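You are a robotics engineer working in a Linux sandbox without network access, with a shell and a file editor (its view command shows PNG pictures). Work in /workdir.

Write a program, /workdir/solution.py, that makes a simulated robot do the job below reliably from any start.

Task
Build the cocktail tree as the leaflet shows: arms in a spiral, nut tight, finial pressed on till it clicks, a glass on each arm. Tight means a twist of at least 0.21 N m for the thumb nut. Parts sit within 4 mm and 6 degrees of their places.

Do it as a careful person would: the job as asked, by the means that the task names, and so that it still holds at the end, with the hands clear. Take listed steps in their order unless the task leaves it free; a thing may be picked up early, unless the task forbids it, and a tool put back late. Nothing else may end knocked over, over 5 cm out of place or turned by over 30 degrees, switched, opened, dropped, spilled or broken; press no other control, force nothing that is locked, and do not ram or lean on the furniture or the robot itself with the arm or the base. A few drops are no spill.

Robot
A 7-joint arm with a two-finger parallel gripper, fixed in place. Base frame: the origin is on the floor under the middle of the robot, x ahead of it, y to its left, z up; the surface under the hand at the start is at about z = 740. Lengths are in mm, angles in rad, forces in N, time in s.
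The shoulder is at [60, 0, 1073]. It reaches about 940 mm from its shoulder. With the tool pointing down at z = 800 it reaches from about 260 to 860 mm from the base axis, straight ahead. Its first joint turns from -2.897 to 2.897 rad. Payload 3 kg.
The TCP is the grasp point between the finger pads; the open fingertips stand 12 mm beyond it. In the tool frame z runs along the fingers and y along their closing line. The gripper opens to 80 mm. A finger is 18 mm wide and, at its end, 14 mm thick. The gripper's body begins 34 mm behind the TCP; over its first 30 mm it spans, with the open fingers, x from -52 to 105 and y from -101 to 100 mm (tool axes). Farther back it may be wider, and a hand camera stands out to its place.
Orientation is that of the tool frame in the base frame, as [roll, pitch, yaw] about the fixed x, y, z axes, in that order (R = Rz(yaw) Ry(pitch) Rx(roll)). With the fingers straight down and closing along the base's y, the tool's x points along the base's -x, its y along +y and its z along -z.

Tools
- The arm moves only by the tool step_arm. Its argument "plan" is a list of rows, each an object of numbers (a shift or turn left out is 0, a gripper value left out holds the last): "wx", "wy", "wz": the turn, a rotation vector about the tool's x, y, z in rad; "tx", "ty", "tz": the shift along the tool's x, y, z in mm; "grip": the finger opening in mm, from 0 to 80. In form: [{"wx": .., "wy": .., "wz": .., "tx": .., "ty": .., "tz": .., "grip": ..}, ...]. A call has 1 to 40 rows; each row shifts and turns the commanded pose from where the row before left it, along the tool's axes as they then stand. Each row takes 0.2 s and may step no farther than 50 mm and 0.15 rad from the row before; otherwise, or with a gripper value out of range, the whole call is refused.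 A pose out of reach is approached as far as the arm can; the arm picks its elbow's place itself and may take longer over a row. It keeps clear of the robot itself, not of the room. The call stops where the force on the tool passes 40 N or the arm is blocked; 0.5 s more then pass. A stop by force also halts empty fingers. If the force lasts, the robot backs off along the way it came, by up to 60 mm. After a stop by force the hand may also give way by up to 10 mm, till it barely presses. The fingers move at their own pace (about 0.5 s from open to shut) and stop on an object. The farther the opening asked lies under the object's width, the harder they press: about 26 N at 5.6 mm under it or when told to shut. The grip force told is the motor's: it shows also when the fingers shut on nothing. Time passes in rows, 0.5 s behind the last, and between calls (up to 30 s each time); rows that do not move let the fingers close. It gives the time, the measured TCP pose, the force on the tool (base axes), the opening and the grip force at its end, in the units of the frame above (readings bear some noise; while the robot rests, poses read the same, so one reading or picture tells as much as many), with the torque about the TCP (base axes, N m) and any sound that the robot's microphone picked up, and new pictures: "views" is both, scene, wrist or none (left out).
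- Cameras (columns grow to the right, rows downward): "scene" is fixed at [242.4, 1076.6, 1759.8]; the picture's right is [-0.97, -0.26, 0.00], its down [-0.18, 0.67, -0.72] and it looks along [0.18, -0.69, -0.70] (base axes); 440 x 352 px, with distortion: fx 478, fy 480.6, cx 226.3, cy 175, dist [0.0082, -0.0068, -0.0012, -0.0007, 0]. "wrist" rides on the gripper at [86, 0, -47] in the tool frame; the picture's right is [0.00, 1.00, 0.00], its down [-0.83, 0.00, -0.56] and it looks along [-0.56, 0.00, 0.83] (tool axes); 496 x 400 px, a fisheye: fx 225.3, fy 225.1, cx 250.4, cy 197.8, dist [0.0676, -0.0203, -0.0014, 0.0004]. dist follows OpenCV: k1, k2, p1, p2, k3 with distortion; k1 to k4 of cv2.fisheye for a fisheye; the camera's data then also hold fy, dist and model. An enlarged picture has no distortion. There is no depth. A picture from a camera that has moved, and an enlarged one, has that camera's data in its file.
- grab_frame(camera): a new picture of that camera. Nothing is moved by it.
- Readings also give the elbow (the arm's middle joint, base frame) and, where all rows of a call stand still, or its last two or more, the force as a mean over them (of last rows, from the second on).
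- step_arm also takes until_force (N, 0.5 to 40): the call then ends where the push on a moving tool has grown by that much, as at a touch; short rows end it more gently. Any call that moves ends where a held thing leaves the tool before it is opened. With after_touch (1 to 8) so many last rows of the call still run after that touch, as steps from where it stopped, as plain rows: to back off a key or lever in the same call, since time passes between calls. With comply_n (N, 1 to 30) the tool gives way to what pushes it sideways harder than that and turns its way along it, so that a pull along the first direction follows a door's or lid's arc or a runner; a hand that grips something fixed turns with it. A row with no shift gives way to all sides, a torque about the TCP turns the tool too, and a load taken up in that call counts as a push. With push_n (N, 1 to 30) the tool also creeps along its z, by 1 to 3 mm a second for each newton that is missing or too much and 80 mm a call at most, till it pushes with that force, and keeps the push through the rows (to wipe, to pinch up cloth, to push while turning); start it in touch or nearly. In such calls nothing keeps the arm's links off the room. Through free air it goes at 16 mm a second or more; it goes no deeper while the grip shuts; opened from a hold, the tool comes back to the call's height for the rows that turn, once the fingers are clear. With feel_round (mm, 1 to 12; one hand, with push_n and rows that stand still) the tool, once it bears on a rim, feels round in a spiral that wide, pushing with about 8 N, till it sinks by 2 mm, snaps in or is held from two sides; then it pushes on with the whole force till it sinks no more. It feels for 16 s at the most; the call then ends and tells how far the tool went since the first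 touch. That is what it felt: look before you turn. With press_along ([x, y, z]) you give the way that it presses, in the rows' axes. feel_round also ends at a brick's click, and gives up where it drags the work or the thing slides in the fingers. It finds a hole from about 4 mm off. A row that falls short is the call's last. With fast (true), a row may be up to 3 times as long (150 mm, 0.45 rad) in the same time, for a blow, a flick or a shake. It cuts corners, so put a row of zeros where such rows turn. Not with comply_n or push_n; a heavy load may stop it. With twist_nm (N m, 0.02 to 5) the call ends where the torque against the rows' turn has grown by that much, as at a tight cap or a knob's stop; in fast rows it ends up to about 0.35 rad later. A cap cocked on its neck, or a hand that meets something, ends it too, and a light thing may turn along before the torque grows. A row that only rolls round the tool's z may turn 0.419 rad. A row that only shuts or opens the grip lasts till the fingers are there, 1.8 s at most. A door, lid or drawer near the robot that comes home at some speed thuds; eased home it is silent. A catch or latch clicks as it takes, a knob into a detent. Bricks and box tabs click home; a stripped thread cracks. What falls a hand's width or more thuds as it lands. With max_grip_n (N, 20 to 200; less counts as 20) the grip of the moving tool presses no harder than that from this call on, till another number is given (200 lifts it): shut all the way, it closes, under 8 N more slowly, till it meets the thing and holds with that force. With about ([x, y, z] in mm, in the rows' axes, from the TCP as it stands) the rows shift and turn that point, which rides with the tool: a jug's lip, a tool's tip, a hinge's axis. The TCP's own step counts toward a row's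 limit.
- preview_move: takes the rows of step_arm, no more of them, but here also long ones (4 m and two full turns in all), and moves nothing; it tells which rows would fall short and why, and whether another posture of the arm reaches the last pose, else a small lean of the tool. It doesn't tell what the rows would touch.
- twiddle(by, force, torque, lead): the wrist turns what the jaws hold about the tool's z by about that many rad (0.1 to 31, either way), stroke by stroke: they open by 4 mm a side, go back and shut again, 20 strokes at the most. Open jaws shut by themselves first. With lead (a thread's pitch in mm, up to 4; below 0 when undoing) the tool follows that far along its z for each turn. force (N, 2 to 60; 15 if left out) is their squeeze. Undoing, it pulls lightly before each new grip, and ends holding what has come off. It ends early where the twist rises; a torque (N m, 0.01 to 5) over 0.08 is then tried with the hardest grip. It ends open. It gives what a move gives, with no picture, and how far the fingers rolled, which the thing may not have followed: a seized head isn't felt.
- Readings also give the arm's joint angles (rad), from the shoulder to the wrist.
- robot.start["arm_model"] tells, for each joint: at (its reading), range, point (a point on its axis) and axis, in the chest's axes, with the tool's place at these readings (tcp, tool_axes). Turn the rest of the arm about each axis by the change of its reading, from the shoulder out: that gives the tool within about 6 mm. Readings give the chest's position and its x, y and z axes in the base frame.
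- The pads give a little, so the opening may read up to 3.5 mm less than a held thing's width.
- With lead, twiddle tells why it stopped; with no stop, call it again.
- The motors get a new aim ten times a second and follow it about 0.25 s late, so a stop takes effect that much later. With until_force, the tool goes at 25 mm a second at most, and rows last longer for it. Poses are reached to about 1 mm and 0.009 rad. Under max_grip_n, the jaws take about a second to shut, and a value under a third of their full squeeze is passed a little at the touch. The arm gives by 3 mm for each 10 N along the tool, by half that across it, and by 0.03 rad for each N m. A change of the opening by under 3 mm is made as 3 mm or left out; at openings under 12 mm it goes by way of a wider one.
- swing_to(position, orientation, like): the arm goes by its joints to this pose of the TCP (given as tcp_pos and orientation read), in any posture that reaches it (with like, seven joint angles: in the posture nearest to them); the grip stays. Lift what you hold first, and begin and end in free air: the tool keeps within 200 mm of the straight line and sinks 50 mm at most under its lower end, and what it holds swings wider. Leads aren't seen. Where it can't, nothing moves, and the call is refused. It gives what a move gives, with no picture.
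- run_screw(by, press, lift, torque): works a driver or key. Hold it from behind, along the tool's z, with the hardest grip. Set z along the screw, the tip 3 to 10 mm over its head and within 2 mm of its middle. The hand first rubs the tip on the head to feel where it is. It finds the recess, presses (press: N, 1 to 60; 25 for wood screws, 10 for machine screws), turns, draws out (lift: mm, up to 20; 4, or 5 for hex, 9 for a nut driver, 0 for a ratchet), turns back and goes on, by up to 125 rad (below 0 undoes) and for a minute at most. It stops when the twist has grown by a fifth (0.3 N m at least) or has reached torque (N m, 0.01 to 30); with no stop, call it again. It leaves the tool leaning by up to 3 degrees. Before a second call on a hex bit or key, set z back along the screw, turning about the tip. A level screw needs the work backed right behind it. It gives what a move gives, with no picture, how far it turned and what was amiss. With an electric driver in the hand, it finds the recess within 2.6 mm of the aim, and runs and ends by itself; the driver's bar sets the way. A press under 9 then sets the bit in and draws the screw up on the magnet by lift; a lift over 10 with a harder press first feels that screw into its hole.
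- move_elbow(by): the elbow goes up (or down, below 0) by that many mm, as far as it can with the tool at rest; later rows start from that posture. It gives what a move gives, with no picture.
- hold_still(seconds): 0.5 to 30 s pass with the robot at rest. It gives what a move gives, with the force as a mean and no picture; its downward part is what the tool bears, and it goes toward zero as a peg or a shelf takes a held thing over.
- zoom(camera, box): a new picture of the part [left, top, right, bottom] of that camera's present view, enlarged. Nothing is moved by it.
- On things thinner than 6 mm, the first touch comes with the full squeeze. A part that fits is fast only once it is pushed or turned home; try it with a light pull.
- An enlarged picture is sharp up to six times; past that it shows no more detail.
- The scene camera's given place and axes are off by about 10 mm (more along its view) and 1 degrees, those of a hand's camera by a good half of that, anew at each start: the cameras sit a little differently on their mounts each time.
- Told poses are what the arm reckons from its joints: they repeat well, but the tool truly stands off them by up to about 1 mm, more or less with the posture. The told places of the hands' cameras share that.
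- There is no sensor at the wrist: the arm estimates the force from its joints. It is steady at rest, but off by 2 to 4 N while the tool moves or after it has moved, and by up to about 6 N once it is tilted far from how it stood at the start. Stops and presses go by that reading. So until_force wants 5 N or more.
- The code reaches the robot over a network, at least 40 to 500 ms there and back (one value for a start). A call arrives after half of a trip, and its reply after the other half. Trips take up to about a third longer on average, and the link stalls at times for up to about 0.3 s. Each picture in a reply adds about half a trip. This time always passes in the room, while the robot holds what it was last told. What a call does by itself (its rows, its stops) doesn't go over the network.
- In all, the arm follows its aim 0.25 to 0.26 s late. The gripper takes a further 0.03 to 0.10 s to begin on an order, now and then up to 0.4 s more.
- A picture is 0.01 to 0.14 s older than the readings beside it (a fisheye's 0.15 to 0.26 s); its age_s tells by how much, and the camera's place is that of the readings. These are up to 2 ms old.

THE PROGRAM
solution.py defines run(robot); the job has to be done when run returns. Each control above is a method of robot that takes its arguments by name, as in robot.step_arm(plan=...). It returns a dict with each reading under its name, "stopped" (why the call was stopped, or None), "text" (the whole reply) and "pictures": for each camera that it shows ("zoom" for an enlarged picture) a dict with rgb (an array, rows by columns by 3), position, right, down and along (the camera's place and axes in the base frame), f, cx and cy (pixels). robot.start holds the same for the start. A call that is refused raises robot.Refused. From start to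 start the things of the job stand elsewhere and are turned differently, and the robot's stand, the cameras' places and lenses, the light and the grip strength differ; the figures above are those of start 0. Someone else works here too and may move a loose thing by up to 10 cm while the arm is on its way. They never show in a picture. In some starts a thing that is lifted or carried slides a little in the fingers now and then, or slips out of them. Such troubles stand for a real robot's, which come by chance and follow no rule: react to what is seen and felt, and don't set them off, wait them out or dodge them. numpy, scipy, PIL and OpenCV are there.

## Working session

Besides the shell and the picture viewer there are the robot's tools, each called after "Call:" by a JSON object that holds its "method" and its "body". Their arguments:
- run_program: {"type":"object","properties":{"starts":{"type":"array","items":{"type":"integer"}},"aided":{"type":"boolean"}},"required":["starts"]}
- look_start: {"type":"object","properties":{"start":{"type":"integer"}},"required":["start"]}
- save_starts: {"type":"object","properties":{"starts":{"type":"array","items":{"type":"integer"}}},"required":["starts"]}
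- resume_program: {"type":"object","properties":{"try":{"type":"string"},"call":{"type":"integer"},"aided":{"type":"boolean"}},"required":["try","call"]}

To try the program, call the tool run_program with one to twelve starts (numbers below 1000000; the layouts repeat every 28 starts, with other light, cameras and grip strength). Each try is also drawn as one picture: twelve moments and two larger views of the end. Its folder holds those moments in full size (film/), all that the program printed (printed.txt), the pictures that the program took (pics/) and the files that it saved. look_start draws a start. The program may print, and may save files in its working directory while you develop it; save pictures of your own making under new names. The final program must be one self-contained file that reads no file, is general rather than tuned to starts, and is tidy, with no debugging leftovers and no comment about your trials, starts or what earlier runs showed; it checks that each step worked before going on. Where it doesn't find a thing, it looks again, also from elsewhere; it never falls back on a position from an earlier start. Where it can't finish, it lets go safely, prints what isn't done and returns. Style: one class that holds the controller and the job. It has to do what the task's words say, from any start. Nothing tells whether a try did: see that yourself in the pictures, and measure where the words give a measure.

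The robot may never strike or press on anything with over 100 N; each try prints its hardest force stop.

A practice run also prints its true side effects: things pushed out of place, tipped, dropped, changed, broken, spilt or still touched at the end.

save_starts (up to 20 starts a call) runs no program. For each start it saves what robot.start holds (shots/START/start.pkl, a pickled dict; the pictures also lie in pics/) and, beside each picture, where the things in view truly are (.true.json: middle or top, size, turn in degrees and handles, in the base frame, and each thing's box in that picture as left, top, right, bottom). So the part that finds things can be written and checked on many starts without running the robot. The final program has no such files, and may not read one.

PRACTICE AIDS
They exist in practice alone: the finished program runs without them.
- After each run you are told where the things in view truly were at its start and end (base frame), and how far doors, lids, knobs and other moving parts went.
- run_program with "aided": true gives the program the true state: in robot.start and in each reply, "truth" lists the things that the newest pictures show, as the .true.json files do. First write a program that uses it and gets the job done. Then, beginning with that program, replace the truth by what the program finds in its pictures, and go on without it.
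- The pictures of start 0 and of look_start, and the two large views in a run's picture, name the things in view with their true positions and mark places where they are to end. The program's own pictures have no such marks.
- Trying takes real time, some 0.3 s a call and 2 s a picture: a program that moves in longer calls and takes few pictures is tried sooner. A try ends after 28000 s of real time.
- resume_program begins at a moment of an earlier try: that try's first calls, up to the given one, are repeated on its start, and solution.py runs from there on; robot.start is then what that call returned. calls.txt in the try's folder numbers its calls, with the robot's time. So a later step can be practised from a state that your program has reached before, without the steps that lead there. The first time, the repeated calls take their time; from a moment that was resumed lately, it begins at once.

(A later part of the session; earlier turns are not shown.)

```bash
cd /workdir && sed -n 420,840p src/e_ctl.py
```

```text
        self.set_grip(0)
        if not -4 < self.gap - GRIPS[part.kind].width < (12 if grasp.spare else 4):
            self.set_grip(grasp.opening)
            raise RuntimeError(f"the fingers missed the {part.kind}")
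        tool = read_axes(self.reply)
        origin, axes = frame_of(part)
        self.held = Record(kind=part.kind, angle=part.angle - self.yaw, width=min(self.gap, GRIPS[part.kind].width + 1),
                           grasp=grasp, tipped=part.tipped and grasp.spare, astray=part.tipped or grasp.spare,
                           origin=(origin - self.tcp) @ tool * [1, 0, 1], axes=tool.T @ axes)
        self.parts = [other for other in self.parts if other is not part]

    def check_hold(self):
        if self.held is not None and self.gap < self.held.width - min(5.0, self.held.width / 2):
            kind, self.held = self.held.kind, None
            raise RuntimeError(f"the {kind} slipped out of the fingers")

    def release(self, opening):
        self.set_grip(opening)
        self.held = None

    def open_spots(self, near):
        """Places on the table where the hand has room to work, the best first."""
        room = self.room
        grid = np.mgrid[room.low[0] + 70:room.high[0] - 140:25, room.low[1] + 140:room.high[1] - 140:25, :1]
        spots = room.origin + grid.reshape(3, -1).T @ room.axes.T
        spots = spots[(np.abs(apart(spots, SHOULDER) - 520) < 170) & (apart(spots, self.foot) > 240)]
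        balls = np.column_stack([spots, np.zeros(len(spots))])
        free = np.minimum(column_gaps(self.obstacles(), balls), room_gaps(room, balls) - 40)
        return spots[np.argsort(0.1 * apart(spots, near) - free.clip(None, 130))]

    def resting_pose(self, spot, yaw):
        """The hand pose that has the held part on the table: as it lay, or as upright as the camera allows."""
        held = self.held
        upright = np.clip(self.holding_pose(spot, yaw)[2], -0.9, 0.9)
        for tilt in np.arange(held.grasp.tilt if held.tipped or held.kind == "finial" else upright, -1.0, -0.03):
            axes = hand_axes(yaw, tilt)
            height = max(fingertip_height(tilt), -placed(self.load(), 0, axes)[:, 2].min() - 1)
            if tilt < 0 or placed(HAND, height * UP, axes)[:, 2].min() > 7:
                break
        shift = 0 if held.tipped else axes @ held.origin
        return at_height(spot - shift, TABLE + height), yaw, tilt

    def put_down(self):
        """Sets the held part on an open spot, turned so that it is easy to take."""
        held, columns = self.held, self.obstacles()
        last = max(i for i, step in enumerate(STEPS) if step[0] == held.kind)
        crowded = np.vstack([columns, self.tree(STEPS[:last])])
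        options = []
        for spot, aside in product(self.open_spots(self.aim)[:100], (1.0, -1.0, 0.0, 2.0, -2.0)):
            angle = bearing(SHOULDER - spot) + aside
            part = new_part(held.kind, spot, angle, tipped=held.tipped, score=0.9, exact=True)
            pose = self.resting_pose(spot, workable(angle - held.angle, spot))
            clearance = self.clearance(*pose, held.grasp.opening, columns)
            options.append((min(clearance, self.best_grasp(part, crowded).clearance), part, pose))
            if options[-1][0] > 18:
                break
        _, part, (position, yaw, tilt) = max(options, key=lambda option: option[0])
        self.travel(position + 45 * UP, yaw, tilt)
        self.lower_to(position[2], 6.0)
        self.release(held.grasp.opening)
        self.rise(70)
        self.parts.append(part)

    def drag(self, arm, grasp):
        """Hooks the shut fingers into an arm's cup and draws it towards an open spot, standing up on the way."""
        self.parts = [other for other in self.parts if other is not arm]
        columns, cup = self.obstacles(), cup_of(arm)
        options = []
        for spot, ease in product(self.open_spots(cup)[:40], (1.0, 0.5, 0.0)):
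            shift = (spot - cup) * min(1.0, 170 / apart(spot, cup))
            way = [(cup + share * shift, grasp.tilt * (1 - share * ease)) for share in np.linspace(0.2, 1, 5)]
            poses = [(hook_place(point, grasp.yaw, tilt), grasp.yaw, tilt) for point, tilt in way]
            track = np.array([[*point, 30.0] for point in np.linspace(cup, cup + shift, 10)])
            clearances = [self.clearance(*pose, 0, columns) for pose in poses]
            merit = min(column_gaps(columns, track).min(), 20, *clearances) + 0.1 * min(clearances[-1], 22)
            options.append((merit, shift, poses))
        _, shift, poses = max(options, key=lambda option: option[0])
        self.descend(grasp)
        offset = self.aim - grasp.position
        self.follow([(position + offset, *angles) for position, *angles in poses], step=12.0, until_force=15)
        self.move(self.aim - 5 * unit(shift))
        self.rise(160)
        self.take_stock()

    def shift(self, part, grasp):
        """Brings a part that is under the hand to a handier place."""
        if grasp.spare and part.kind == "arm":
            self.drag(part, grasp)
        else:
            self.grab(part, grasp)
            self.put_down()

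    def unblock(self, part):
        """Shifts the neighbour that is most in the way of taking a part."""
        def gain(other):
            rest = [columns_of(third) for third in self.parts if third is not part and third is not other]
            columns = np.vstack([self.tree(self.built), *rest])
            return min(self.plan_grasp(other).clearance,
                       max(self.best_grasp(part, columns, spare).clearance for spare in (False, True)))

        near = [other for other in self.parts if other is not part and apart(other.place, part.place) < 220]
        if near:
            other = max(near, key=gain)
            if gain(other) > self.plan_grasp(part).clearance + 1:
                self.shift(*self.reach_for(other))

    def take(self, kind):
        """Gets a part of a kind into the hand, first shifting it if it lies awkwardly."""
        for _ in range(5):
            part = self.choose(kind)
            if self.plan_grasp(part).clearance < LEAST_CLEARANCE:
                self.unblock(part)
            part, grasp = self.reach_for(part)
            if not grasp.spare and not part.tipped:
                return self.grab(part, grasp)
            self.shift(part, grasp)
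        raise RuntimeError(f"the {kind} cannot be brought to a handy place")

    def make_room(self):
        """Shifts the parts that the growing tree would put out of the hand's reach."""
        for kind in GRIPS:
            turns = [i for i, step in enumerate(STEPS) if step[0] == kind]
            for part, index in zip(self.loose(kind), turns):
                if kind == "finial" and apart(part.place, self.foot) < 260:
                    part, _ = self.reach_for(part)
                now, later = (max(self.best_grasp(part, self.tree(STEPS[:count]), spare).clearance
                                  for spare in (False, True)) for count in (0, index))
                if later < min(14, now - 1):
                    self.shift(*self.reach_for(part))

    # -------------------------------------------------------- building the tree

    def held_frame(self):
        tool = read_axes(self.reply)
        return self.tcp + tool @ self.held.origin, tool @ self.held.axes

    def look_in_hand(self):
        """Measures how the part sits between the fingers; one that sits badly is to be taken anew."""
        held = self.held
        origin, axes = self.held_frame()
        view = self.look_at_part(held.kind, origin, axes, 12)
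        ranges, lever = ([5, 0.8, 6, 0.01, 0.12, 0.015], 50) if held.kind == "arm" else ([3, 0.8, 6, 0.02, 0.12, 0], 20)
        fit = locate([view], OUTLINES[held.kind], origin, axes, ranges, 1.2, lever)
        if fit.share < 0.72:
            wide = locate([view], OUTLINES[held.kind], origin, axes, np.array(ranges) * [3, 1, 3, 1, 3, 1], 1.8, lever)
            fit = wide if wide.share > fit.share + 0.08 else fit
        if fit.share >= LEAST_SHARE[held.kind]:
            tool = read_axes(self.reply)
            held.origin, held.axes = (fit.origin - self.tcp) @ tool, tool.T @ fit.axes
        low, high = GRIPS[held.kind].leans
        if fit.share < LEAST_SHARE[held.kind] or not low < self.holding_pose(self.foot, 0.0)[2] < high:
            self.regrip()

    def regrip(self):
        self.held.astray = True
        raise RuntimeError(f"the {self.held.kind} sits badly in the fingers")

    def holding_pose(self, origin, yaw):
        """The hand pose that has the held part upright at a place; an arm takes its turn from yaw too."""
        tilt = np.arctan2(-self.held.axes[0, 2], -self.held.axes[2, 2])
        if self.held.kind == "arm":
            yaw -= wrap(bearing(hand_axes(0.0, tilt) @ self.held.axes[:, 0]) - PI)
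        return origin - hand_axes(yaw, tilt) @ self.held.origin, yaw, tilt

    def align(self, origin, yaw):
        """Brings the held part upright to a place close by."""
        self.settle(*self.holding_pose(origin, yaw), self.held.origin)

    def sink(self, z, force):
        """Lowers the held part to a height or a touch; gives how far above that height it is."""
        self.lower_to(self.aim[2] + z - self.held_frame()[0][2], force)
        self.check_hold()
        return self.held_frame()[0][2] - z

    def threaded(self, z, force):
        """Lowers the held part along the pole, and gives the height at which it is then seen."""
        self.sink(z, force)
        self.look_in_hand()
        return self.held_frame()[0][2]

    def over_stud(self, yaw):
        """Measures the stud's place with the hand turned as it will be there, and brings the part over it."""
        position, turned, tilt = self.holding_pose(self.foot + (STUD_TOP + 28) * UP, yaw)
        self.bring_camera(self.foot, 15, position[2], turned, tilt)
        view = self.look_closely((self.foot + STUD_TOP * UP, 16))
        fit = locate([view], stud_outline, self.foot, LEVEL, [6, 6, 0.2, 0, 0, 0], 0.4)
        if fit.share < 0.58:
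            self.refind_tree()
            raise RuntimeError("the stud is not where it was")
        self.foot = at_height(fit.origin, TABLE)
        self.at_tree = True
        self.move(*self.holding_pose(self.foot + (STUD_TOP + 28) * UP, yaw))
        self.check_hold()
        self.look_in_hand()
        self.align(self.foot + (STUD_TOP + 4) * UP, yaw)

    def let_go(self, opening):
        self.release(opening)
        self.rise(60)

    def fit_arm(self, seat):
        yaw = workable(seat.angle + PI, self.foot)
        self.over_stud(yaw)
        if self.threaded(TABLE + STUD_FOOT + 3, 8.0) > TABLE + STUD_FOOT + 12:
            raise RuntimeError("the arm's hub caught on the stud")
        self.align(self.foot + (STUD_FOOT + 3) * UP, yaw)
        if self.threaded(max(TABLE + HEX_TOP - 7, seat.place[2] + 1), 10.0) > TABLE + HEX_TOP - 1.5:
            raise RuntimeError("the arm's hub caught on the pole")
        for _ in range(3):
            if self.sink(min(seat.place[2] + 0.5, self.held_frame()[0][2]), 12.0) < 4:
                break
            self.look_in_hand()
            self.align(at_height(self.foot, self.held_frame()[0][2] + 1), yaw)
        self.let_go(GRIPS["arm"].opening)

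    def fit_spacer(self, _seat):
        """Threads the spacer on until the stud is close under the hand's body, and lets it slide down the pole."""
        self.over_stud(bearing(self.foot - SHOULDER))
        self.lower_to(TABLE + STUD_TOP - 29.5, 10.0)
        self.check_hold()
        if self.held_frame()[0][2] > TABLE + STUD_FOOT + 3:
            raise RuntimeError("the spacer caught on the stud")
        self.let_go(GRIPS["spacer"].opening)

    def fit_nut(self, seat):
        self.over_stud(bearing(self.foot - SHOULDER))
        if self.sink(seat.place[2] + 4, 7.0) > 9:
            raise RuntimeError("the nut caught on the stud")
        self.let_go(GRIPS["nut"].opening)

    def tighten(self, seat, nut):
        """Runs the nut down the stud until it stands the twist, and sees that it is home."""
        grip, yaw = GRIPS["nut"], bearing(self.foot - SHOULDER)
        position = at_height(nut.origin, max(nut.origin[2], seat.place[2]) + grip.height)
        self.travel(position + 60 * UP, yaw, 0.0, grip=grip.opening)
        self.settle(position, yaw, 0.0)
        for _ in range(4):
            stopped = self.call("twiddle", by=17, force=15, torque=NUT_TORQUE, lead=THREAD_PITCH)["stopped"]
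            self.adopt_pose()
            if stopped:
                break
        self.move(at_height(self.aim, seat.place[2] + grip.height))
        tight = any(self.twist_stood() >= NUT_TIGHT for _ in range(3))
        self.let_go(grip.opening)
        nut = self.find_on_tree(seat)
        if not tight or nut is None or nut.origin[2] > seat.place[2] + 3:
            raise RuntimeError("the nut is not tight yet")

    def twist_stood(self):
        """The twist that the nut stands under the hardest grip, told against the open hand's readings."""
        def torque():
            self.follow([(self.aim, self.yaw - 0.025, 0.0)] * 4)
            return self.reply["moment"][2]

        self.set_grip(GRIPS["nut"].opening)
        free = np.mean([torque() for _ in range(3)])
        self.set_grip(0)
        return np.mean([torque() for _ in range(6)]) - free

    def roomiest_yaw(self, origin, opening, columns):
        """The yaw at which the hand is clearest of the columns while it has its part at a place."""
        def room(yaw):
            return self.clearance(*self.holding_pose(origin, yaw), opening, columns)

        yaw = max(workable(ALL_ROUND, origin), key=lambda yaw: min(room(yaw), 22) - abs(yaw - self.yaw))
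        if room(yaw) < LEAST_CLEARANCE / 2:
            self.regrip()
        return yaw

    def fit_finial(self, seat):
        """Sets the finial's neck on the stud, feeling about if it catches, and presses it down."""
        home, opening = seat.place[2] + BALL_RADIUS, GRIPS["finial"].opening
        above = self.foot + (STUD_TOP + NECK_END) * UP
        arms = np.vstack([columns_of(self.seat("arm", tier)) for tier in range(TIERS)])
        yaw = self.roomiest_yaw(at_height(self.foot, home), opening, arms)
        self.travel(*self.holding_pose(above + 22 * UP, yaw))
        self.at_tree, self.clicked = True, False
        for ahead, aside in ((0, 0), (1.5, 0), (-1.5, 0), (0, 1.5), (0, -1.5)):
            self.look_in_hand()
            self.align(above + ahead * heading(yaw) + aside * heading(yaw + PI / 2) + 4 * UP, yaw)
            if self.sink(home - 2, 8.0) < 6:
                break
            self.rise(8)
        else:
            self.refind_tree()
            raise RuntimeError("the finial caught on the stud")
        if not self.clicked:
            self.sink(home - 12, 24.0)
        self.let_go(opening)

    def press_home(self, finial):
        """Presses the finial from above with the shut fingertips."""
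        yaw, top = bearing(self.foot - SHOULDER), finial.origin + (BALL_RADIUS + 12) * UP
        self.travel(top + 30 * UP, yaw, 0.0, grip=0)
        self.settle(top + 12 * UP, yaw, 0.0)
        self.lower_to(top[2] - 16, 32.0)
        self.rise(50)
        if not self.clicked:
            raise RuntimeError("the finial does not click")

    def fit_glass(self, seat):
        yaw = self.roomiest_yaw(seat.place, 62, self.obstacles())
        self.travel(*self.holding_pose(seat.place + 62 * UP, yaw))
        view = self.look_closely((seat.place, CUP_RADIUS + 16))
        fit = locate([view], cup_outline, seat.place - CUP_FLOOR * UP, LEVEL, [10, 10, 1.5, 0.02, 0.02, 0], 1.2)
        if fit.share < 0.55:
            self.refind_tree()
            raise RuntimeError("the arm's cup is not where it should be")
        self.first_angle += wrap(bearing(fit.origin - self.foot) - seat.angle)
        floor = fit.origin + CUP_FLOOR * UP
        self.look_in_hand()
        yaw = self.roomiest_yaw(floor, 62, self.obstacles())
        self.travel(*self.holding_pose(floor + 62 * UP, yaw))
        self.at_tree = True
        self.align(floor + 14 * UP, yaw)
        if self.sink(floor[2] - 1.5, 6.0) > 6:
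            raise RuntimeError("the glass caught on the cup's rim")
        self.let_go(62)

    def find_on_tree(self, seat):
        """Looks for a part on its seat, from several sides if need be; gives its fit, or None."""
        origin = seat.place + {"finial": BALL_RADIUS, "nut": 4.0, "arm": 1.5}.get(seat.kind, 0.0) * UP
        axes = turn(seat.angle * UP)
        spin, lever = {"arm": (0.11, 50), "nut": (0.27, 15)}.get(seat.kind, (0, 25))
        for aside in (None, 0.0, 1.2, -1.2):
            if aside is not None:
                self.bring_camera(seat.place, 70, TABLE + STUD_TOP + 65, bearing(self.foot - SHOULDER) + aside, 0.0)
            view = self.look_at_part(seat.kind, origin, axes, 10)
            ranges = [2.5, 2.5, 6, 0, 0.1 * (seat.kind == "arm"), spin]
            fit = locate([view], OUTLINES[seat.kind], origin, axes, ranges, 1.3, lever)
            if fit.share > LEAST_SHARE[seat.kind] and np.linalg.norm(fit.origin - origin) < 6.5:
                return fit
        return None

    def do_step(self, kind, tier):
        """Puts a part on the tree, unless an earlier attempt has left it there, and makes it fast."""
        fit = self.find_on_tree(self.seat(kind, tier)) if self.at_tree and self.held is None else None
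        if fit is None:
            self.at_tree = False
            if self.held is None:
                self.take(kind)
            getattr(self, f"fit_{kind}")(self.seat(kind, tier))
            fit = self.find_on_tree(self.seat(kind, tier))
        if fit is None:
            self.refind_tree()
            raise RuntimeError(f"the {kind} is not on its seat")
        if kind == "arm":
            self.first_angle += wrap(bearing(fit.axes[:, 0]) - self.seat(kind, tier).angle)
        elif kind == "nut":
            self.tighten(self.seat(kind, tier), fit)
        elif kind == "finial" and not self.clicked:
            self.press_home(fit)
        self.at_tree = False
        self.built.append((kind, tier))

    # ---------------------------------------------------------------- the job

    def recover(self):
        """Draws the hand up and out of a setback, and looks at the table."""
        self.adopt_pose()
        if self.foot is None:
            return
        stuck = self.fell_short
        load = 0.0 if self.held is None else self.aim[2] - self.held_frame()[0][2] + 10
        clear = TABLE + (STUD_TOP + 45 + load if apart(self.aim, self.foot) < 130 else 180)
        self.rise(max(0.0, clear - self.aim[2]))
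        self.check_hold()
        if stuck and self.aim[2] > clear - 25:
            self.unwind(True)
        if self.held is not None and self.held.astray:
            self.at_tree = False
            self.put_down()
        elif self.held is None and self.parts:
            self.take_stock()

    def persist(self, action, *arguments):
        for attempt in range(ATTEMPTS):
            try:
                if attempt:
                    self.recover()
                return action(*arguments)
            except (RuntimeError, ValueError, self.robot.Refused) as setback:
                reason = setback
                print(f"Setback: {reason}.")
        raise RuntimeError(reason)

    def withdraw(self):
        """Sets down whatever is in the hand and draws the hand back from the table."""
        if self.held is not None:
            self.put_down()
        azimuth = bearing(self.foot - SHOULDER)
        self.travel(at_height(SHOULDER + 380 * heading(azimuth), TABLE + 320), azimuth, 0.0, grip=80)

    def build(self):
        try:
            for action in (self.find_foot, self.calibrate, self.read_hexagon, self.survey, self.make_room):
                self.persist(action)
            for step in STEPS:
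                self.persist(self.do_step, *step)
            print("The cocktail tree is built.")
        except RuntimeError as setback:
            missing = [kind if kind in ("nut", "finial") else f"{kind} {tier + 1}"
                       for kind, tier in STEPS if (kind, tier) not in self.built]
            print(f"Stopped, as {setback}. Not done: {', '.join(missing)}.")
        if self.foot is not None:
            try:
                self.persist(self.recover)
                self.persist(self.withdraw)
            except RuntimeError as setback:
                print(f"The hand could not draw back, as {setback}.")
                if self.held is not None:
                    self.lower_to(TABLE + fingertip_height(self.tilt))
                    self.let_go(self.held.grasp.opening)


def run(robot):
    CocktailTree(robot).build()
```

```bash
cd /workdir && cat dev/cold.py dev/harness.py dev/mk.py dev/ed.py dev/lg.sh; ls; ls tries 2>/dev/null | tail -20
```

```text
# rebuilds a controller state from the pictures of a clean run
exec(open('/workdir/dev/rp.py').read())
exec(open('/workdir/src/d_room.py').read()); exec(open('/workdir/src/e_ctl.py').read())
def cold(run,done,first,gap=80,last=12):
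    P=pics(run); j=CocktailTree.__new__(CocktailTree)
    lens=loadpic(f'/workdir/runs/{run}/pics/000_wrist'); j.lens=lens; j.tint=table_tint(lens['rgb'])
    cache=f'/workdir/runs/{run}/cold.pkl'
    Z=[f for n,f in sorted(P.items()) if f.endswith('zoom')]; W=[(n,f) for n,f in sorted(P.items()) if f.endswith('wrist')]
    if os.path.exists(cache): j.mount,j.foot,j.room=pickle.load(open(cache,'rb'))
    else:
        z0=min(n for n,f in P.items() if f.endswith('zoom'))
        foot=spot_foot(mkview(([lens]+[loadpic(f) for n,f in W if n<z0])[-1]),j.tint)
        j.mount,j.foot,ok=fit_mount([mkview(loadpic(f)) for f in Z[:5]],foot)
        z6=sorted(n for n,f in P.items() if f.endswith('zoom'))[6]
        j.room=chart_room([mkview(loadpic(f),80,j.mount) for n,f in W if z0<n<z6-3],j.tint,j.foot)
        pickle.dump((j.mount,j.foot,j.room),open(cache,'wb'))
    j.first_angle=np.radians(first); j.built=STEPS[:done]; j.parts=[]; j.doubted=[]; j.balked=[]; j.held=None
    j.at_tree=j.clicked=j.fell_short=False; j.yaw=bearing(j.foot-SHOULDER); j.tilt=0.
    return j,P,W
CASES={20:(18,150),21:(10,-165),23:(9,-165),25:(11,-120)}
def terms(j,position,yaw,tilt,opening,columns):
    balls,reach=j.body_at(position,yaw,tilt,opening)
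    return np.array([column_gaps(columns,balls).min(),room_gaps(j.room,balls).min()-6,reach,18+40*wrist_bend(position,hand_axes(yaw,tilt))])


# ===== dev harness
import pickle, base64, os, time, sys
np.set_printoptions(suppress=True,precision=2,linewidth=200)
os.makedirs('fits',exist_ok=True)
_log=open('log.txt','w',buffering=1)
def L(*a): print(*a,file=_log)
_STD=('time_s','tcp_pos','orientation','ft_force','moment','finger_gap','grip_force','joint angles','elbow','chest','joints allow','mean force')
class Spy:
    def __init__(s,r,n=0): s._r=r; s.n=n; s.start=r.start; s.Refused=r.Refused
    def __getattr__(s,k):
        f=getattr(s._r,k)
        def g(**kw):
            try: r=f(**kw)
            except s.Refused as e:
                L('REFUSED',k,e); raise
            s.n+=1
            if k not in('zoom','grab_frame','preview_move'):
                fr=sys._getframe(1); names=[]
                while fr and len(names)<9:
                    names.append(fr.f_code.co_name); fr=fr.f_back
                names=[n for n in names if n not in('call','follow','move','persist','build','run','do_step','w','<module>','custom')][:3]
                ex=[l for l in r['text'].split('\n') if l and not l.startswith(_STD+('stops so far','stopped'))]
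                L(f"{s.n} t{r['time_s']:.0f} {'<'.join(names)} p{r['tcp_pos']} F{r['ft_force']} Mz{r['moment'][2]} g{r['finger_gap']} e{(r['elbow']-SHOULDER)@heading(bearing(r['tcp_pos']-SHOULDER)+PI/2):.0f} q{np.round(r['joint angles'][2::2],1)}",r['stopped'] or '',ex or '')
            return r
        return g
def _draw(view,items,text='',size=420):
    im=view.rgb.astype(np.uint8); P=[]
    for outline,o,A in items:
        e=seen_edges(view,outline,o,A); P.append(project(view,o+e[:,:3]@A.T))
    P=np.vstack(P); k=size/max(im.shape[:2])
    im=cv2.resize(im,None,fx=k,fy=k,interpolation=cv2.INTER_AREA)
    for p in ((P+.5)*k-.5).clip(-1e3,1e3): cv2.circle(im,(int(p[0]*16),int(p[1]*16)),12,(0,255,255),-1,cv2.LINE_AA,4)
    cv2.putText(im,text,(3,28),0,.45,(255,255,0),1); return im[:,:,::-1]
_locate=locate; _J=None; _best={}
def locate(views,outline,origin,axes,ranges,*a,**k):
    r=_locate(views,outline,origin,axes,ranges,*a,**k)
    name=getattr(outline,'__name__','x').replace('_outline',''); key=(_J.robot.n,name)
    if r.share>=_best.get(key,-1):
        _best[key]=r.share
        d=(r.origin-origin)@axes; w=Rotation.from_matrix(axes.T@r.axes).as_rotvec()
        L(f'   fit {_J.robot.n} {name} {sys._getframe(1).f_code.co_name} share {r.share:.2f} at {r.origin} d{d} w{np.round(w*57.3,1)}')
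        cv2.imwrite(f'fits/{_J.robot.n:03d}_{name}.jpg',_draw(views[0],[(outline,r.origin,r.axes)],f'{r.share:.2f} {np.round(d,1)}'))
        if KEEP:
            v=dict(vars(views[0])); v['rgb']=cv2.imencode('.png',v['rgb'].astype(np.uint8))[1]; v.pop('tone')
            pickle.dump((v,origin,axes,ranges,a,k),open(f'fits/{_J.robot.n:03d}_{name}.pkl','wb'))
    return r
def _state(j): return {k:v for k,v in vars(j).items() if k not in('robot',)}
_persist=CocktailTree.persist
def _p(self,action,*a):
    L('==',self.robot.n,action.__name__,a,time.strftime('%M:%S'))
    pickle.dump(_state(self),open(f'state_{self.robot.n}.pkl','wb'))
    if STOP and (action.__name__,*a)==STOP: raise SystemExit
    r=_persist(self,action,*a)
    if action.__name__=='survey':
        L('mount',self.mount*[1,1,1,57,57,57],'foot',self.foot,'first',np.degrees(self.first_angle),'room',self.room.low,self.room.high,np.degrees(bearing(self.room.axes[:,0])),self.room.walls,self.room.leaflet)
        L(' '.join(f'{p.kind[:2]}({p.place[0]:.0f},{p.place[1]:.0f}){p.score:.2f}' for p in self.parts))
    return r
CocktailTree.persist=_p
_tw=CocktailTree.twist_stood
def _tw2(self):
    r=_tw(self); L('TWIST %.2f'%r); return r
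CocktailTree.twist_stood=_tw2
_print=print
def print(*a,**k):
    if 'file' not in k: _print('>>',_J.robot.n,*a,file=_log); _print(_J.robot.n,*a)
    else: _print(*a,**k)
def run(robot):
    global _J
    try:
        if STATE is None:
            _J=CocktailTree(Spy(robot)); _J.build()
        else:
            _J=CocktailTree.__new__(CocktailTree); vars(_J).update(pickle.loads(base64.b64decode(STATE))); _J.robot=Spy(robot,CALL); _J.fell_short=False
            for p in _J.parts+_J.doubted: vars(p).setdefault('tipped',False)
            custom(_J)
    except SystemExit: pass
def custom(j):
    for step in STEPS:
        if step not in j.built: j.persist(j.do_step,*step)
# usage: mk.py final | mk.py [stop=expr] [from=try:call] [custom=file] [keep=0]
import sys,base64,glob
src=''.join(open(f).read().rstrip('\n')+'\n\n\n' for f in sorted(glob.glob('/workdir/src/?_*.py'))).rstrip('\n')+'\n'
while '\n\n\n\n' in src: src=src.replace('\n\n\n\n','\n\n\n')
if sys.argv[1:]!=['final']:
    o=dict(a.split('=',1) for a in sys.argv[1:])
    src+=open('/workdir/dev/harness.py').read()+f"STOP={o.get('stop')}\nKEEP={o.get('keep',1)}\n"
    if 'from' in o:
        t,c=o['from'].split(':'); f=glob.glob(f'/workdir/runs/{t}*/state_{c}.pkl')[0]
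        src+=f"CALL={c}\nSTATE={base64.b64encode(open(f,'rb').read())!r}\n"
    else: src+="STATE=None\n"
    if 'custom' in o: src+=open(o['custom']).read()
open('/workdir/solution.py','w').write(src); compile(src,'s','exec')
def ed(f,*pairs):
    p='/workdir/'+f; s=open(p).read()
    for a,b in zip(pairs[::2],pairs[1::2]):
        assert s.count(a)==1,(f,s.count(a),a[:70])
        s=s.replace(a,b)
    open(p,'w').write(s)
def between(f,a,b,new):
    p='/workdir/'+f; s=open(p).read(); assert s.count(a)==1,(s.count(a),a)
    i=s.index(a); j=s.index(b,i+1) if b else len(s)
    open(p,'w').write(s[:i]+new+s[j:])
#!/bin/bash
# lg.sh run from to
awk -v a=$2 -v b=$3 '{n=($1=="=="||$1==">>"||$1=="fit")?$2:$1; if(n+0>=a&&n+0<=b)print}' /workdir/runs/$1/log.txt | cut -c1-${4:-230}
dev
mont.py
pics
runs
shots
solution.py
src
start0
t.py
v
```

```bash
cd /workdir && ls runs | tr '\n' ' '; echo; for d in runs/027* runs/026* runs/025* runs/024* runs/023* runs/022* runs/021*; do echo "$d: $(grep -v '^$' $d/printed.txt | grep -i 'setback\|stopped\|built' | sed 's/Setback: //' | cut -c1-70 | uniq -c | awk '{$1=$1};1' | tr '\n' '|' | cut -c1-420)"; done
```

```text
002_start1 003_start0 004_start0 005_start0 006_start0 007_start0 008_start0 009_start0 010_start0 010_start1 010_start17 010_start2 010_start3 010_start9 011_start0 012_start0 013_start0 014_start0 015_start0 016_start0 017_start0 018_start0 019_start0 020_start1 020_start2 020_start3 020_start4 021_start10 021_start11 021_start12 021_start2 021_start3 021_start5 021_start6 021_start7 021_start8 021_start9 022_start0 022_start1 022_start3 022_start4 022_start7 022_start8 023_start0 023_start1 023_start10 023_start13 023_start14 023_start15 023_start16 023_start17 023_start18 023_start2 023_start4 023_start5 024_start17 025_start17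 026_start17 027_start101 027_start20 027_start202 027_start21 027_start22 027_start23 027_start24 027_start25 027_start26 027_start27 027_start311 027_start403 
runs/027_start101: 1 the arm's hub caught on the pole.|1 The cocktail tree is built.|
runs/027_start20: 1 the arm was stopped on its way.|1 the arm sits badly in the fingers.|1 the finial slipped out of the fingers.|2 the finial sits badly in the fingers.|1 the finial is not on its seat.|1 the finial slipped out of the fingers.|1 the glass slipped out of the fingers.|2 the hand has no room to take the glass.|1 no glass is in sight.|2 the hand has no room to take the glass.|1 no glass is in sight.|2 the hand has no room
runs/027_start202: 1 the spacer is not where it seemed.|1 the hand met something at the tree.|1 The cocktail tree is built.|
runs/027_start21: 2 the hand has no room to take the arm.|1 no arm is in sight.|2 the hand has no room to take the arm.|1 no arm is in sight.|2 the hand has no room to take the arm.|1 Stopped, as the hand has no room to take the arm. Not done: arm 6, nut|
runs/027_start22: 1 the spacer is no longer there.|1 The cocktail tree is built.|
runs/027_start23: 1 the spacer slipped out of the fingers.|3 no spacer is in sight.|1 the spacer is not where it seemed.|1 no spacer is in sight.|1 the spacer is no longer there.|2 no spacer is in sight.|1 Stopped, as no spacer is in sight. Not done: spacer 5, arm 6, nut, fin|
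runs/027_start24: 1 The cocktail tree is built.|
runs/027_start25: 1 the nut slipped out of the fingers.|7 no nut is in sight.|1 Stopped, as no nut is in sight. Not done: nut, finial, glass 1, glass|
runs/027_start26: 1 the spacer is not where it seemed.|3 the arm slipped out of the fingers.|1 the nut caught on the stud.|1 the finial sits badly in the fingers.|1 The cocktail tree is built.|
runs/027_start27: 1 the spacer is no longer there.|1 the fingers missed the spacer.|1 the spacer is no longer there.|1 The cocktail tree is built.|
runs/027_start311: 1 The cocktail tree is built.|
runs/027_start403: 1 the arm is not where it seemed.|1 the spacer is no longer there.|1 the spacer is not where it seemed.|1 The cocktail tree is built.|
runs/026_start17: 
runs/025_start17: 
runs/024_start17: 1 301 the nut caught on the stud.|
runs/023_start0: 1 62 the spacer is not where it seemed.|1 160 the spacer slipped out of the fingers.|1 504 The cocktail tree is built.|
runs/023_start1: 1 45 the arm's hub caught on the pole.|1 464 The cocktail tree is built.|
runs/023_start10: 1 96 the stud is not where it was.|1 190 the arm was stopped on its way.|1 210 the arm is not where it seemed.|1 221 the arm slipped out of the fingers.|1 485 The cocktail tree is built.|
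runs/023_start13: 1 212 the arm is not where it seemed.|1 383 the glass sits badly in the fingers.|1 509 The cocktail tree is built.|
runs/023_start14: 1 313 the nut caught on the stud.|1 468 The cocktail tree is built.|
runs/023_start15: 1 127 the fingers missed the arm.|1 464 The cocktail tree is built.|
runs/023_start16: 1 299 the fingers missed the nut.|1 485 The cocktail tree is built.|
runs/023_start17: 1 251 the hand has no room to take the arm.|1 253 the hand has no room to take the arm.|1 255 the hand has no room to take the arm.|1 265 the hand has no room to take the arm.|1 275 the hand has no room to take the arm.|1 285 the hand has no room to take the arm.|1 295 the hand has no room to take the arm.|1 305 the hand has no room to take the arm.|1 305 Stopped, as the hand has no room to take the arm. Not done: ar
runs/023_start18: 1 36 the fingers missed the arm.|1 333 the hand has no room to take the finial.|1 475 The cocktail tree is built.|
runs/023_start2: 1 443 The cocktail tree is built.|
runs/023_start4: 1 475 The cocktail tree is built.|
runs/023_start5: 1 498 The cocktail tree is built.|
runs/022_start0: 1 229 the nut is not where it seemed.|1 235 the nut is not where it seemed.|1 257 no nut is in sight.|1 263 the nut is not where it seemed.|1 269 the nut is not where it seemed.|1 300 the nut is not where it seemed.|1 323 no nut is in sight.|1 332 the nut is not where it seemed.|
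runs/022_start1: 
runs/022_start3: 
runs/022_start4: 
runs/022_start7: 
runs/022_start8: 1 55 the glass is no longer there.|1 75 the glass is no longer there.|1 99 the glass is no longer there.|1 123 the glass is no longer there.|1 147 the glass is no longer there.|1 171 the glass is no longer there.|1 195 the glass is no longer there.|1 219 the glass is no longer there.|1 285 the hand has no room to take the glass.|1 373 the fingers met something on their way down.|
runs/021_start10: 1 205 the arm slipped out of the fingers.|1 216 the fingers missed the arm.|1 360 the hand has no room to take the finial.|1 362 the hand has no room to take the finial.|1 364 the hand has no room to take the finial.|1 386 no finial is in sight.|1 392 the hand has no room to take the finial.|1 394 the hand has no room to take the finial.|1 396 the hand has no room to take the finial.|1 418 no finial is in sight.|1 41
runs/021_start11: 1 293 the hand has no room to take the nut.|1 477 The cocktail tree is built.|
runs/021_start12: 1 34 the fingers missed the arm.|1 329 the hand has no room to take the finial.|1 470 The cocktail tree is built.|
runs/021_start2: 1 81 the arm slipped out of the fingers.|1 367 the glass sits badly in the fingers.|1 381 the glass slipped out of the fingers.|1 397 the glass caught on the cup's rim.|1 401 the glass sits badly in the fingers.|1 419 the glass sits badly in the fingers.|1 454 the glass sits badly in the fingers.|1 552 no glass is in sight.|1 574 no glass is in sight.|1 596 no glass is in sight.|1 619 no glass is in sight.|1 641 no g
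runs/021_start3: 1 66 the arm's hub caught on the pole.|1 301 the spacer is not where it seemed.|1 512 The cocktail tree is built.|
runs/021_start5: 1 232 the arm was stopped on its way.|1 235 the arm was stopped on its way.|1 238 the arm was stopped on its way.|1 241 the arm was stopped on its way.|1 244 the arm was stopped on its way.|1 247 the arm was stopped on its way.|1 250 the arm was stopped on its way.|1 253 the arm was stopped on its way.|1 253 Stopped, as the arm was stopped on its way. Not done: arm 5, space|1 256 the arm was stopped on its way.|1 259
runs/021_start6: 1 254 the arm is not where it seemed.|1 463 The cocktail tree is built.|
runs/021_start7: 1 466 The cocktail tree is built.|
runs/021_start8: 1 431 The cocktail tree is built.|
runs/021_start9: 1 27 the fingers met something on their way down.|1 466 The cocktail tree is built.|
```

```bash
cd /workdir && cat dev/rp.py dev/off.py dev/tl.py dev/c3.py; ls runs/027_start25 | head -20; ls runs/027_start25/pics | wc -l
```

```text
# replay helpers: pictures of a run by call number
exec(open('/workdir/dev/tl.py').read())
import re
def pics(run):
    d=glob.glob(f'/workdir/runs/{run}')[0]; calls=[l.split() for l in open(d+'/calls.txt')]
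    out={}
    for name,kind in(('zoom','zoom'),('grab_frame','wrist')):
        ns=[int(c[0]) for c in calls if c[-1]==name]
        fs=sorted(f[:-5] for f in glob.glob(d+f'/pics/*_{kind}.json') if not f.endswith('true.json') and not os.path.basename(f).startswith('000'))
        if len(ns)!=len(fs): print('mismatch',run,name,len(ns),len(fs))
        out.update(zip(ns,fs))
    return out
def fits(run):
    gap=80
    for l in open(glob.glob(f'/workdir/runs/{run}')[0]+'/log.txt'):
        m=re.search(r' g([\d.]+) e',l)
        if m: gap=float(m[1])
        m=re.match(r'\s+fit (\d+) (\w+) (\S+) share (\S+) at \[(.*?)\] d\[(.*?)\] w\[(.*?)\]',l)
        if m: yield Record(n=int(m[1]),kind=m[2],fn=m[3],share=float(m[4]),at=np.array(m[5].split(),float),d=np.array(m[6].split(),float),w=np.array(m[7].split(),float),gap=gap)
def mount_of(run): return pickle.load(open(sorted(glob.glob(f'/workdir/runs/{run}/state_*.pkl'),key=lambda f:int(f.split('_')[-1][:-4]))[-1],'rb'))['mount']
def gaps_of(run):
    out={}
    for l in open(f'/workdir/runs/{run}/log.txt'):
        m=re.match(r'(\d+) t.* g([\d.]+) e',l)
        if m: out[int(m[1])]=float(m[2])
    return out
def wides(run):
    P=pics(run); G=gaps_of(run); S=pickle.load(open(sorted(glob.glob(f'/workdir/runs/{run}/state_*.pkl'),key=lambda f:int(f.split('_')[-1][:-4]))[-1],'rb'))
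    for n,f in sorted(P.items()):
        if f.endswith('wrist') and n>12:
            yield n,f,mkview(loadpic(f),G[max(k for k in G if k<n)],S['mount']),S
# offline access to the controller with a saved state
import glob,pickle,sys,time
for _f in sorted(glob.glob('/workdir/src/?_*.py')): exec(open(_f).read())
np.set_printoptions(suppress=True,precision=2,linewidth=200)
def state(run,call):
    j=CocktailTree.__new__(CocktailTree); vars(j).update(pickle.load(open(glob.glob(f'/workdir/runs/{run}*/state_{call}.pkl')[0],'rb'))); return j
import sys,glob,json,pickle,os
for _f in ('a_geom','b_fit','c_map'): exec(open(f'/workdir/src/{_f}.py').read())
np.set_printoptions(suppress=True,precision=2,linewidth=200)
MOUNT=np.array([85.8,0,-47.05]); MAX=np.array([[0,1,0],[-.82705,0,-.56213],[-.56213,0,.82705]]).T
def mkview(p,gap=80,mount=np.zeros(6)):
    A=picture_axes(p); tool=A@MAX.T; o=np.array(p['position'],float)
    eye,axes=posed(o,A,mount)
    rgb=p['rgb'].astype(np.float32)
    return Record(eye=eye,axes=axes,told=(o,A),tool=tool,tcp=o-tool@MOUNT,gap=gap,rgb=rgb,tone=cv2.GaussianBlur(np.sqrt(rgb),(0,0),0.8),
       focus=np.array([p['f'],p.get('fy',p['f'])]),centre=np.array([p['cx'],p['cy']]),dist=p['dist'] if p.get('model')=='fisheye' else None)
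def loadpic(f):
    p=json.load(open(f+'.json')); p['rgb']=cv2.imread(f+'.png')[:,:,::-1].copy(); return p
def save(f,ims,cols=3,size=None):
    ims=[np.nan_to_num(i).clip(0,255).astype(np.uint8) for i in ims]
    if size: ims=[cv2.resize(i,None,fx=size/max(i.shape[:2]),fy=size/max(i.shape[:2]),interpolation=cv2.INTER_AREA if size<max(i.shape[:2]) else cv2.INTER_LINEAR) for i in ims]
    H=max(i.shape[0] for i in ims); W=max(i.shape[1] for i in ims)
    ims=[np.pad(i,((0,H-i.shape[0]),(0,W-i.shape[1]),(0,0))) for i in ims]
    while len(ims)%cols: ims.append(np.zeros_like(ims[0]))
    cv2.imwrite(f,np.vstack([np.hstack(ims[i:i+cols]) for i in range(0,len(ims),cols)])[:,:,::-1])
def draw(view,items,text='',crop=False,size=400):
    im=view.rgb.astype(np.uint8).copy(); P=[]
    for outline,o,A in items:
        e=seen_edges(view,outline,o,A); P.append(project(view,o+e[:,:3]@A.T))
    P=np.vstack(P) if P else np.zeros((0,2))
    k=size/max(im.shape[:2]); off=np.zeros(2)
    if crop and len(P):
        lo,hi=P.min(0),P.max(0); h=(hi-lo).max()*.65+5; off=(lo+hi)/2-h; k=size/2/h
    im=cv2.warpAffine(im,np.array([[k,0,-off[0]*k],[0,k,-off[1]*k]]),(size,size),flags=cv2.INTER_CUBIC)
    for p in (P-off)*k: cv2.circle(im,(int(p[0]*16),int(p[1]*16)),14,(0,255,255),-1,cv2.LINE_AA,4)
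    cv2.putText(im,text,(3,14),0,.45,(255,255,0),1); return im
def loaddata(d):
    D=pickle.load(open(d+'/data.pkl','rb'))
    for k,v in list(D.items()):
            v=Record(**v); v.rgb=v.rgb.astype(np.float32); v.tone=cv2.GaussianBlur(np.sqrt(v.rgb),(0,0),0.8); D[k]=v
    return D
def rect(v,O,u,w,half,n=500,grid=5):
    O,u,w=map(lambda a:np.array(a,float),(O,u,w))
    g=(np.arange(n)-(n-1)/2)*2*half/n
    U,W=np.meshgrid(g,-g); im=np.nan_to_num(sample(v.rgb,project(v,O+U[...,None]*u+W[...,None]*w))).astype(np.uint8)
    ov=im.copy()
    for t in np.arange(-int(half/grid)*grid,half,grid):
        k=int(round((n-1)/2+t*n/2/half)); col=(255,0,0) if t==0 else (0,255,255)
        cv2.line(ov,(k,0),(k,n),col,1); cv2.line(ov,(0,k),(n,k),col,1)
    return cv2.addWeighted(im,.8,ov,.2,0)
def side(v,O,half,n=500,grid=5):
    d=np.array(O)-v.eye; u=np.array([d[1],-d[0],0]); return rect(v,O,u/np.linalg.norm(u),UP,half,n,grid)
def top(v,O,half,n=500,grid=5): return rect(v,O,[1,0,0],[0,1,0],half,n,grid)
def truth(s):
    T={}
    for f in glob.glob(f'/workdir/shots/{s}/pics/*.true.json'):
        for t in json.load(open(f))['things']: T[tuple(t['centre'])]=t
    return list(T.values())
def fitdims(names,items,reaches=(2,1.5,1,.7,.5,.5,.4,.4),show=True):
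    """items: (views, outline, origin, axes, spread6). Gauss-Newton on poses and global dimensions."""
    G=globals(); x=np.array([G[n] for n in names],float); P=[np.zeros(6) for _ in items]; nd=len(names); N=nd+6*len(items)
    def setd(x):
        for n,v in zip(names,x): G[n]=float(v)
    for reach in reaches:
        J=[];r=[];w=[]
        for k,(vs,ol,o,A,sp) in enumerate(items):
            for v in vs:
                setd(x); oo,AA=posed(o,A,P[k]); eye=(v.eye-oo)@AA; e=ol(eye); keep=~behind_hand(v,oo+e[:,:3]@AA.T,0.); 
                sc=pixels_per_mm(v,oo); px,nm=edge_pixels(v,e,oo,AA); off,st=nearest_contrast(v,px,nm,max(reach*sc,2))
                j=np.zeros((len(e),N))
                for i in range(nd):
                    y=x.copy(); y[i]+=1e-4; setd(y); e2=ol(eye)
                    if len(e2)==len(e): j[:,i]=np.sum((project(v,oo+e2[:,:3]@AA.T)-px)*nm,1)/1e-4
                setd(x)
                for i in range(6):
                    o2,A2=posed(o,A,P[k]+1e-5*np.eye(6)[i]); j[:,nd+6*k+i]=np.sum((project(v,o2+e[:,:3]@A2.T)-px)*nm,1)/1e-5
                J.append(j/sc); r.append(off/sc); w.append(keep*st**2/(st**2+.09))
        J,r,w=map(np.concatenate,(J,r,w)); sp=np.r_[np.full(nd,5.),np.concatenate([np.maximum(i[4],1e-5) for i in items])]
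        cur=np.r_[np.zeros(nd),np.concatenate(P)]; d=np.zeros(N); s=max(reach/3,.1)
        for wd in (3,2,1,1):
            W=w/(1+((r-J@d)/(wd*s))**2)/(3*s)**2; H=J.T@(J*W[:,None])+np.diag(sp**-2.); d=np.linalg.solve(H,J.T@(W*r)-cur/sp**2)
        x=x+d[:nd]; P=[p+d[nd+6*k:nd+6*k+6] for k,p in enumerate(P)]
    setd(x)
    if show: print({n:f'{v:.2f}±{e:.2f}' for n,v,e in zip(names,x,np.sqrt(np.diag(np.linalg.inv(H))))})
    return [posed(i[2],i[3],p) for i,p in zip(items,P)]
def loadfit(f):
    v,o,A,rg,a,k=pickle.load(open(f,'rb')); v=Record(**v); v.rgb=cv2.imdecode(v.rgb,1).astype(np.float32); v.tone=cv2.GaussianBlur(np.sqrt(v.rgb),(0,0),0.8); return v,o,A
def loadstate(run):
    return pickle.load(open(sorted(glob.glob(f'/workdir/runs/{run}*/state_*.pkl'),key=lambda f:int(f.split('_')[-1][:-4]))[-1],'rb'))
_sp=spot_parts
_LOST=[False]
def spot_parts(view,tint,tree,known,lost): return _sp(view,tint,tree,known,_LOST[0])
def _build(j):
    for action in (j.find_foot, j.calibrate, j.survey): j.persist(action)
    rng=np.random.default_rng(int(abs(j.foot[1])*100))
    for kind in ('glass','spacer','glass','nut'):
      try:
        _LOST[0]=False
        j.persist(j.take,kind); h=j.held; cols=j.obstacles(); tilt=-0.95
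        for _ in range(300):
            spots=j.open_spots(j.aim)[:25]; spot=spots[rng.integers(len(spots))]; yaw=workable(rng.uniform(0,6.28),spot)
            A=hand_axes(yaw,tilt); z=max(21,-placed(j.load(),0,A)[:,2].min()+1)
            if j.clearance(spot+z*UP,yaw,tilt,70,cols)>10: break
        if kind!='glass':
            # two stages are not needed: the grasp is leaned the other way first
            j.put_down(); p=j.parts[-1]; GR=GRIPS[kind].tilts; GRIPS[kind].tilts=(0.33,); j.grab(*j.reach_for(p)); GRIPS[kind].tilts=GR; h=j.held
        j.travel(spot+(z+45)*UP,yaw,tilt); j.lower_to(TABLE+z,6.0); j.release(h.grasp.opening+8); j.rise(100)
        L('LAID',kind,spot,round(np.degrees(wrap(yaw))))
        _LOST[0]=kind=='glass'
        others=[p.place for p in j.parts]
        j.travel(at_height(spot,TABLE+200),bearing(spot-SHOULDER),0.0,grip=80); j.take_stock()
        loose=CocktailTree.loose
        j.loose=lambda k: [p for p in loose(j,k) if min(apart(p.place,o) for o in others)>15]
        def again(): j.take(kind)
        j.persist(again); del j.loose
        j.travel(j.aim+60*UP,j.yaw,j.tilt); j.look_in_hand(); j.put_down(); print('righted',kind)
      except RuntimeError as e:
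        print('FAILED',kind,e); vars(j).pop('loose',None); j.persist(j.recover)
CocktailTree.build=_build
def _state(j): return {k:v for k,v in vars(j).items() if k not in('robot','loose')}
calls.txt
cold.pkl
film
film.png
pics
printed.txt
solution.py
334
```

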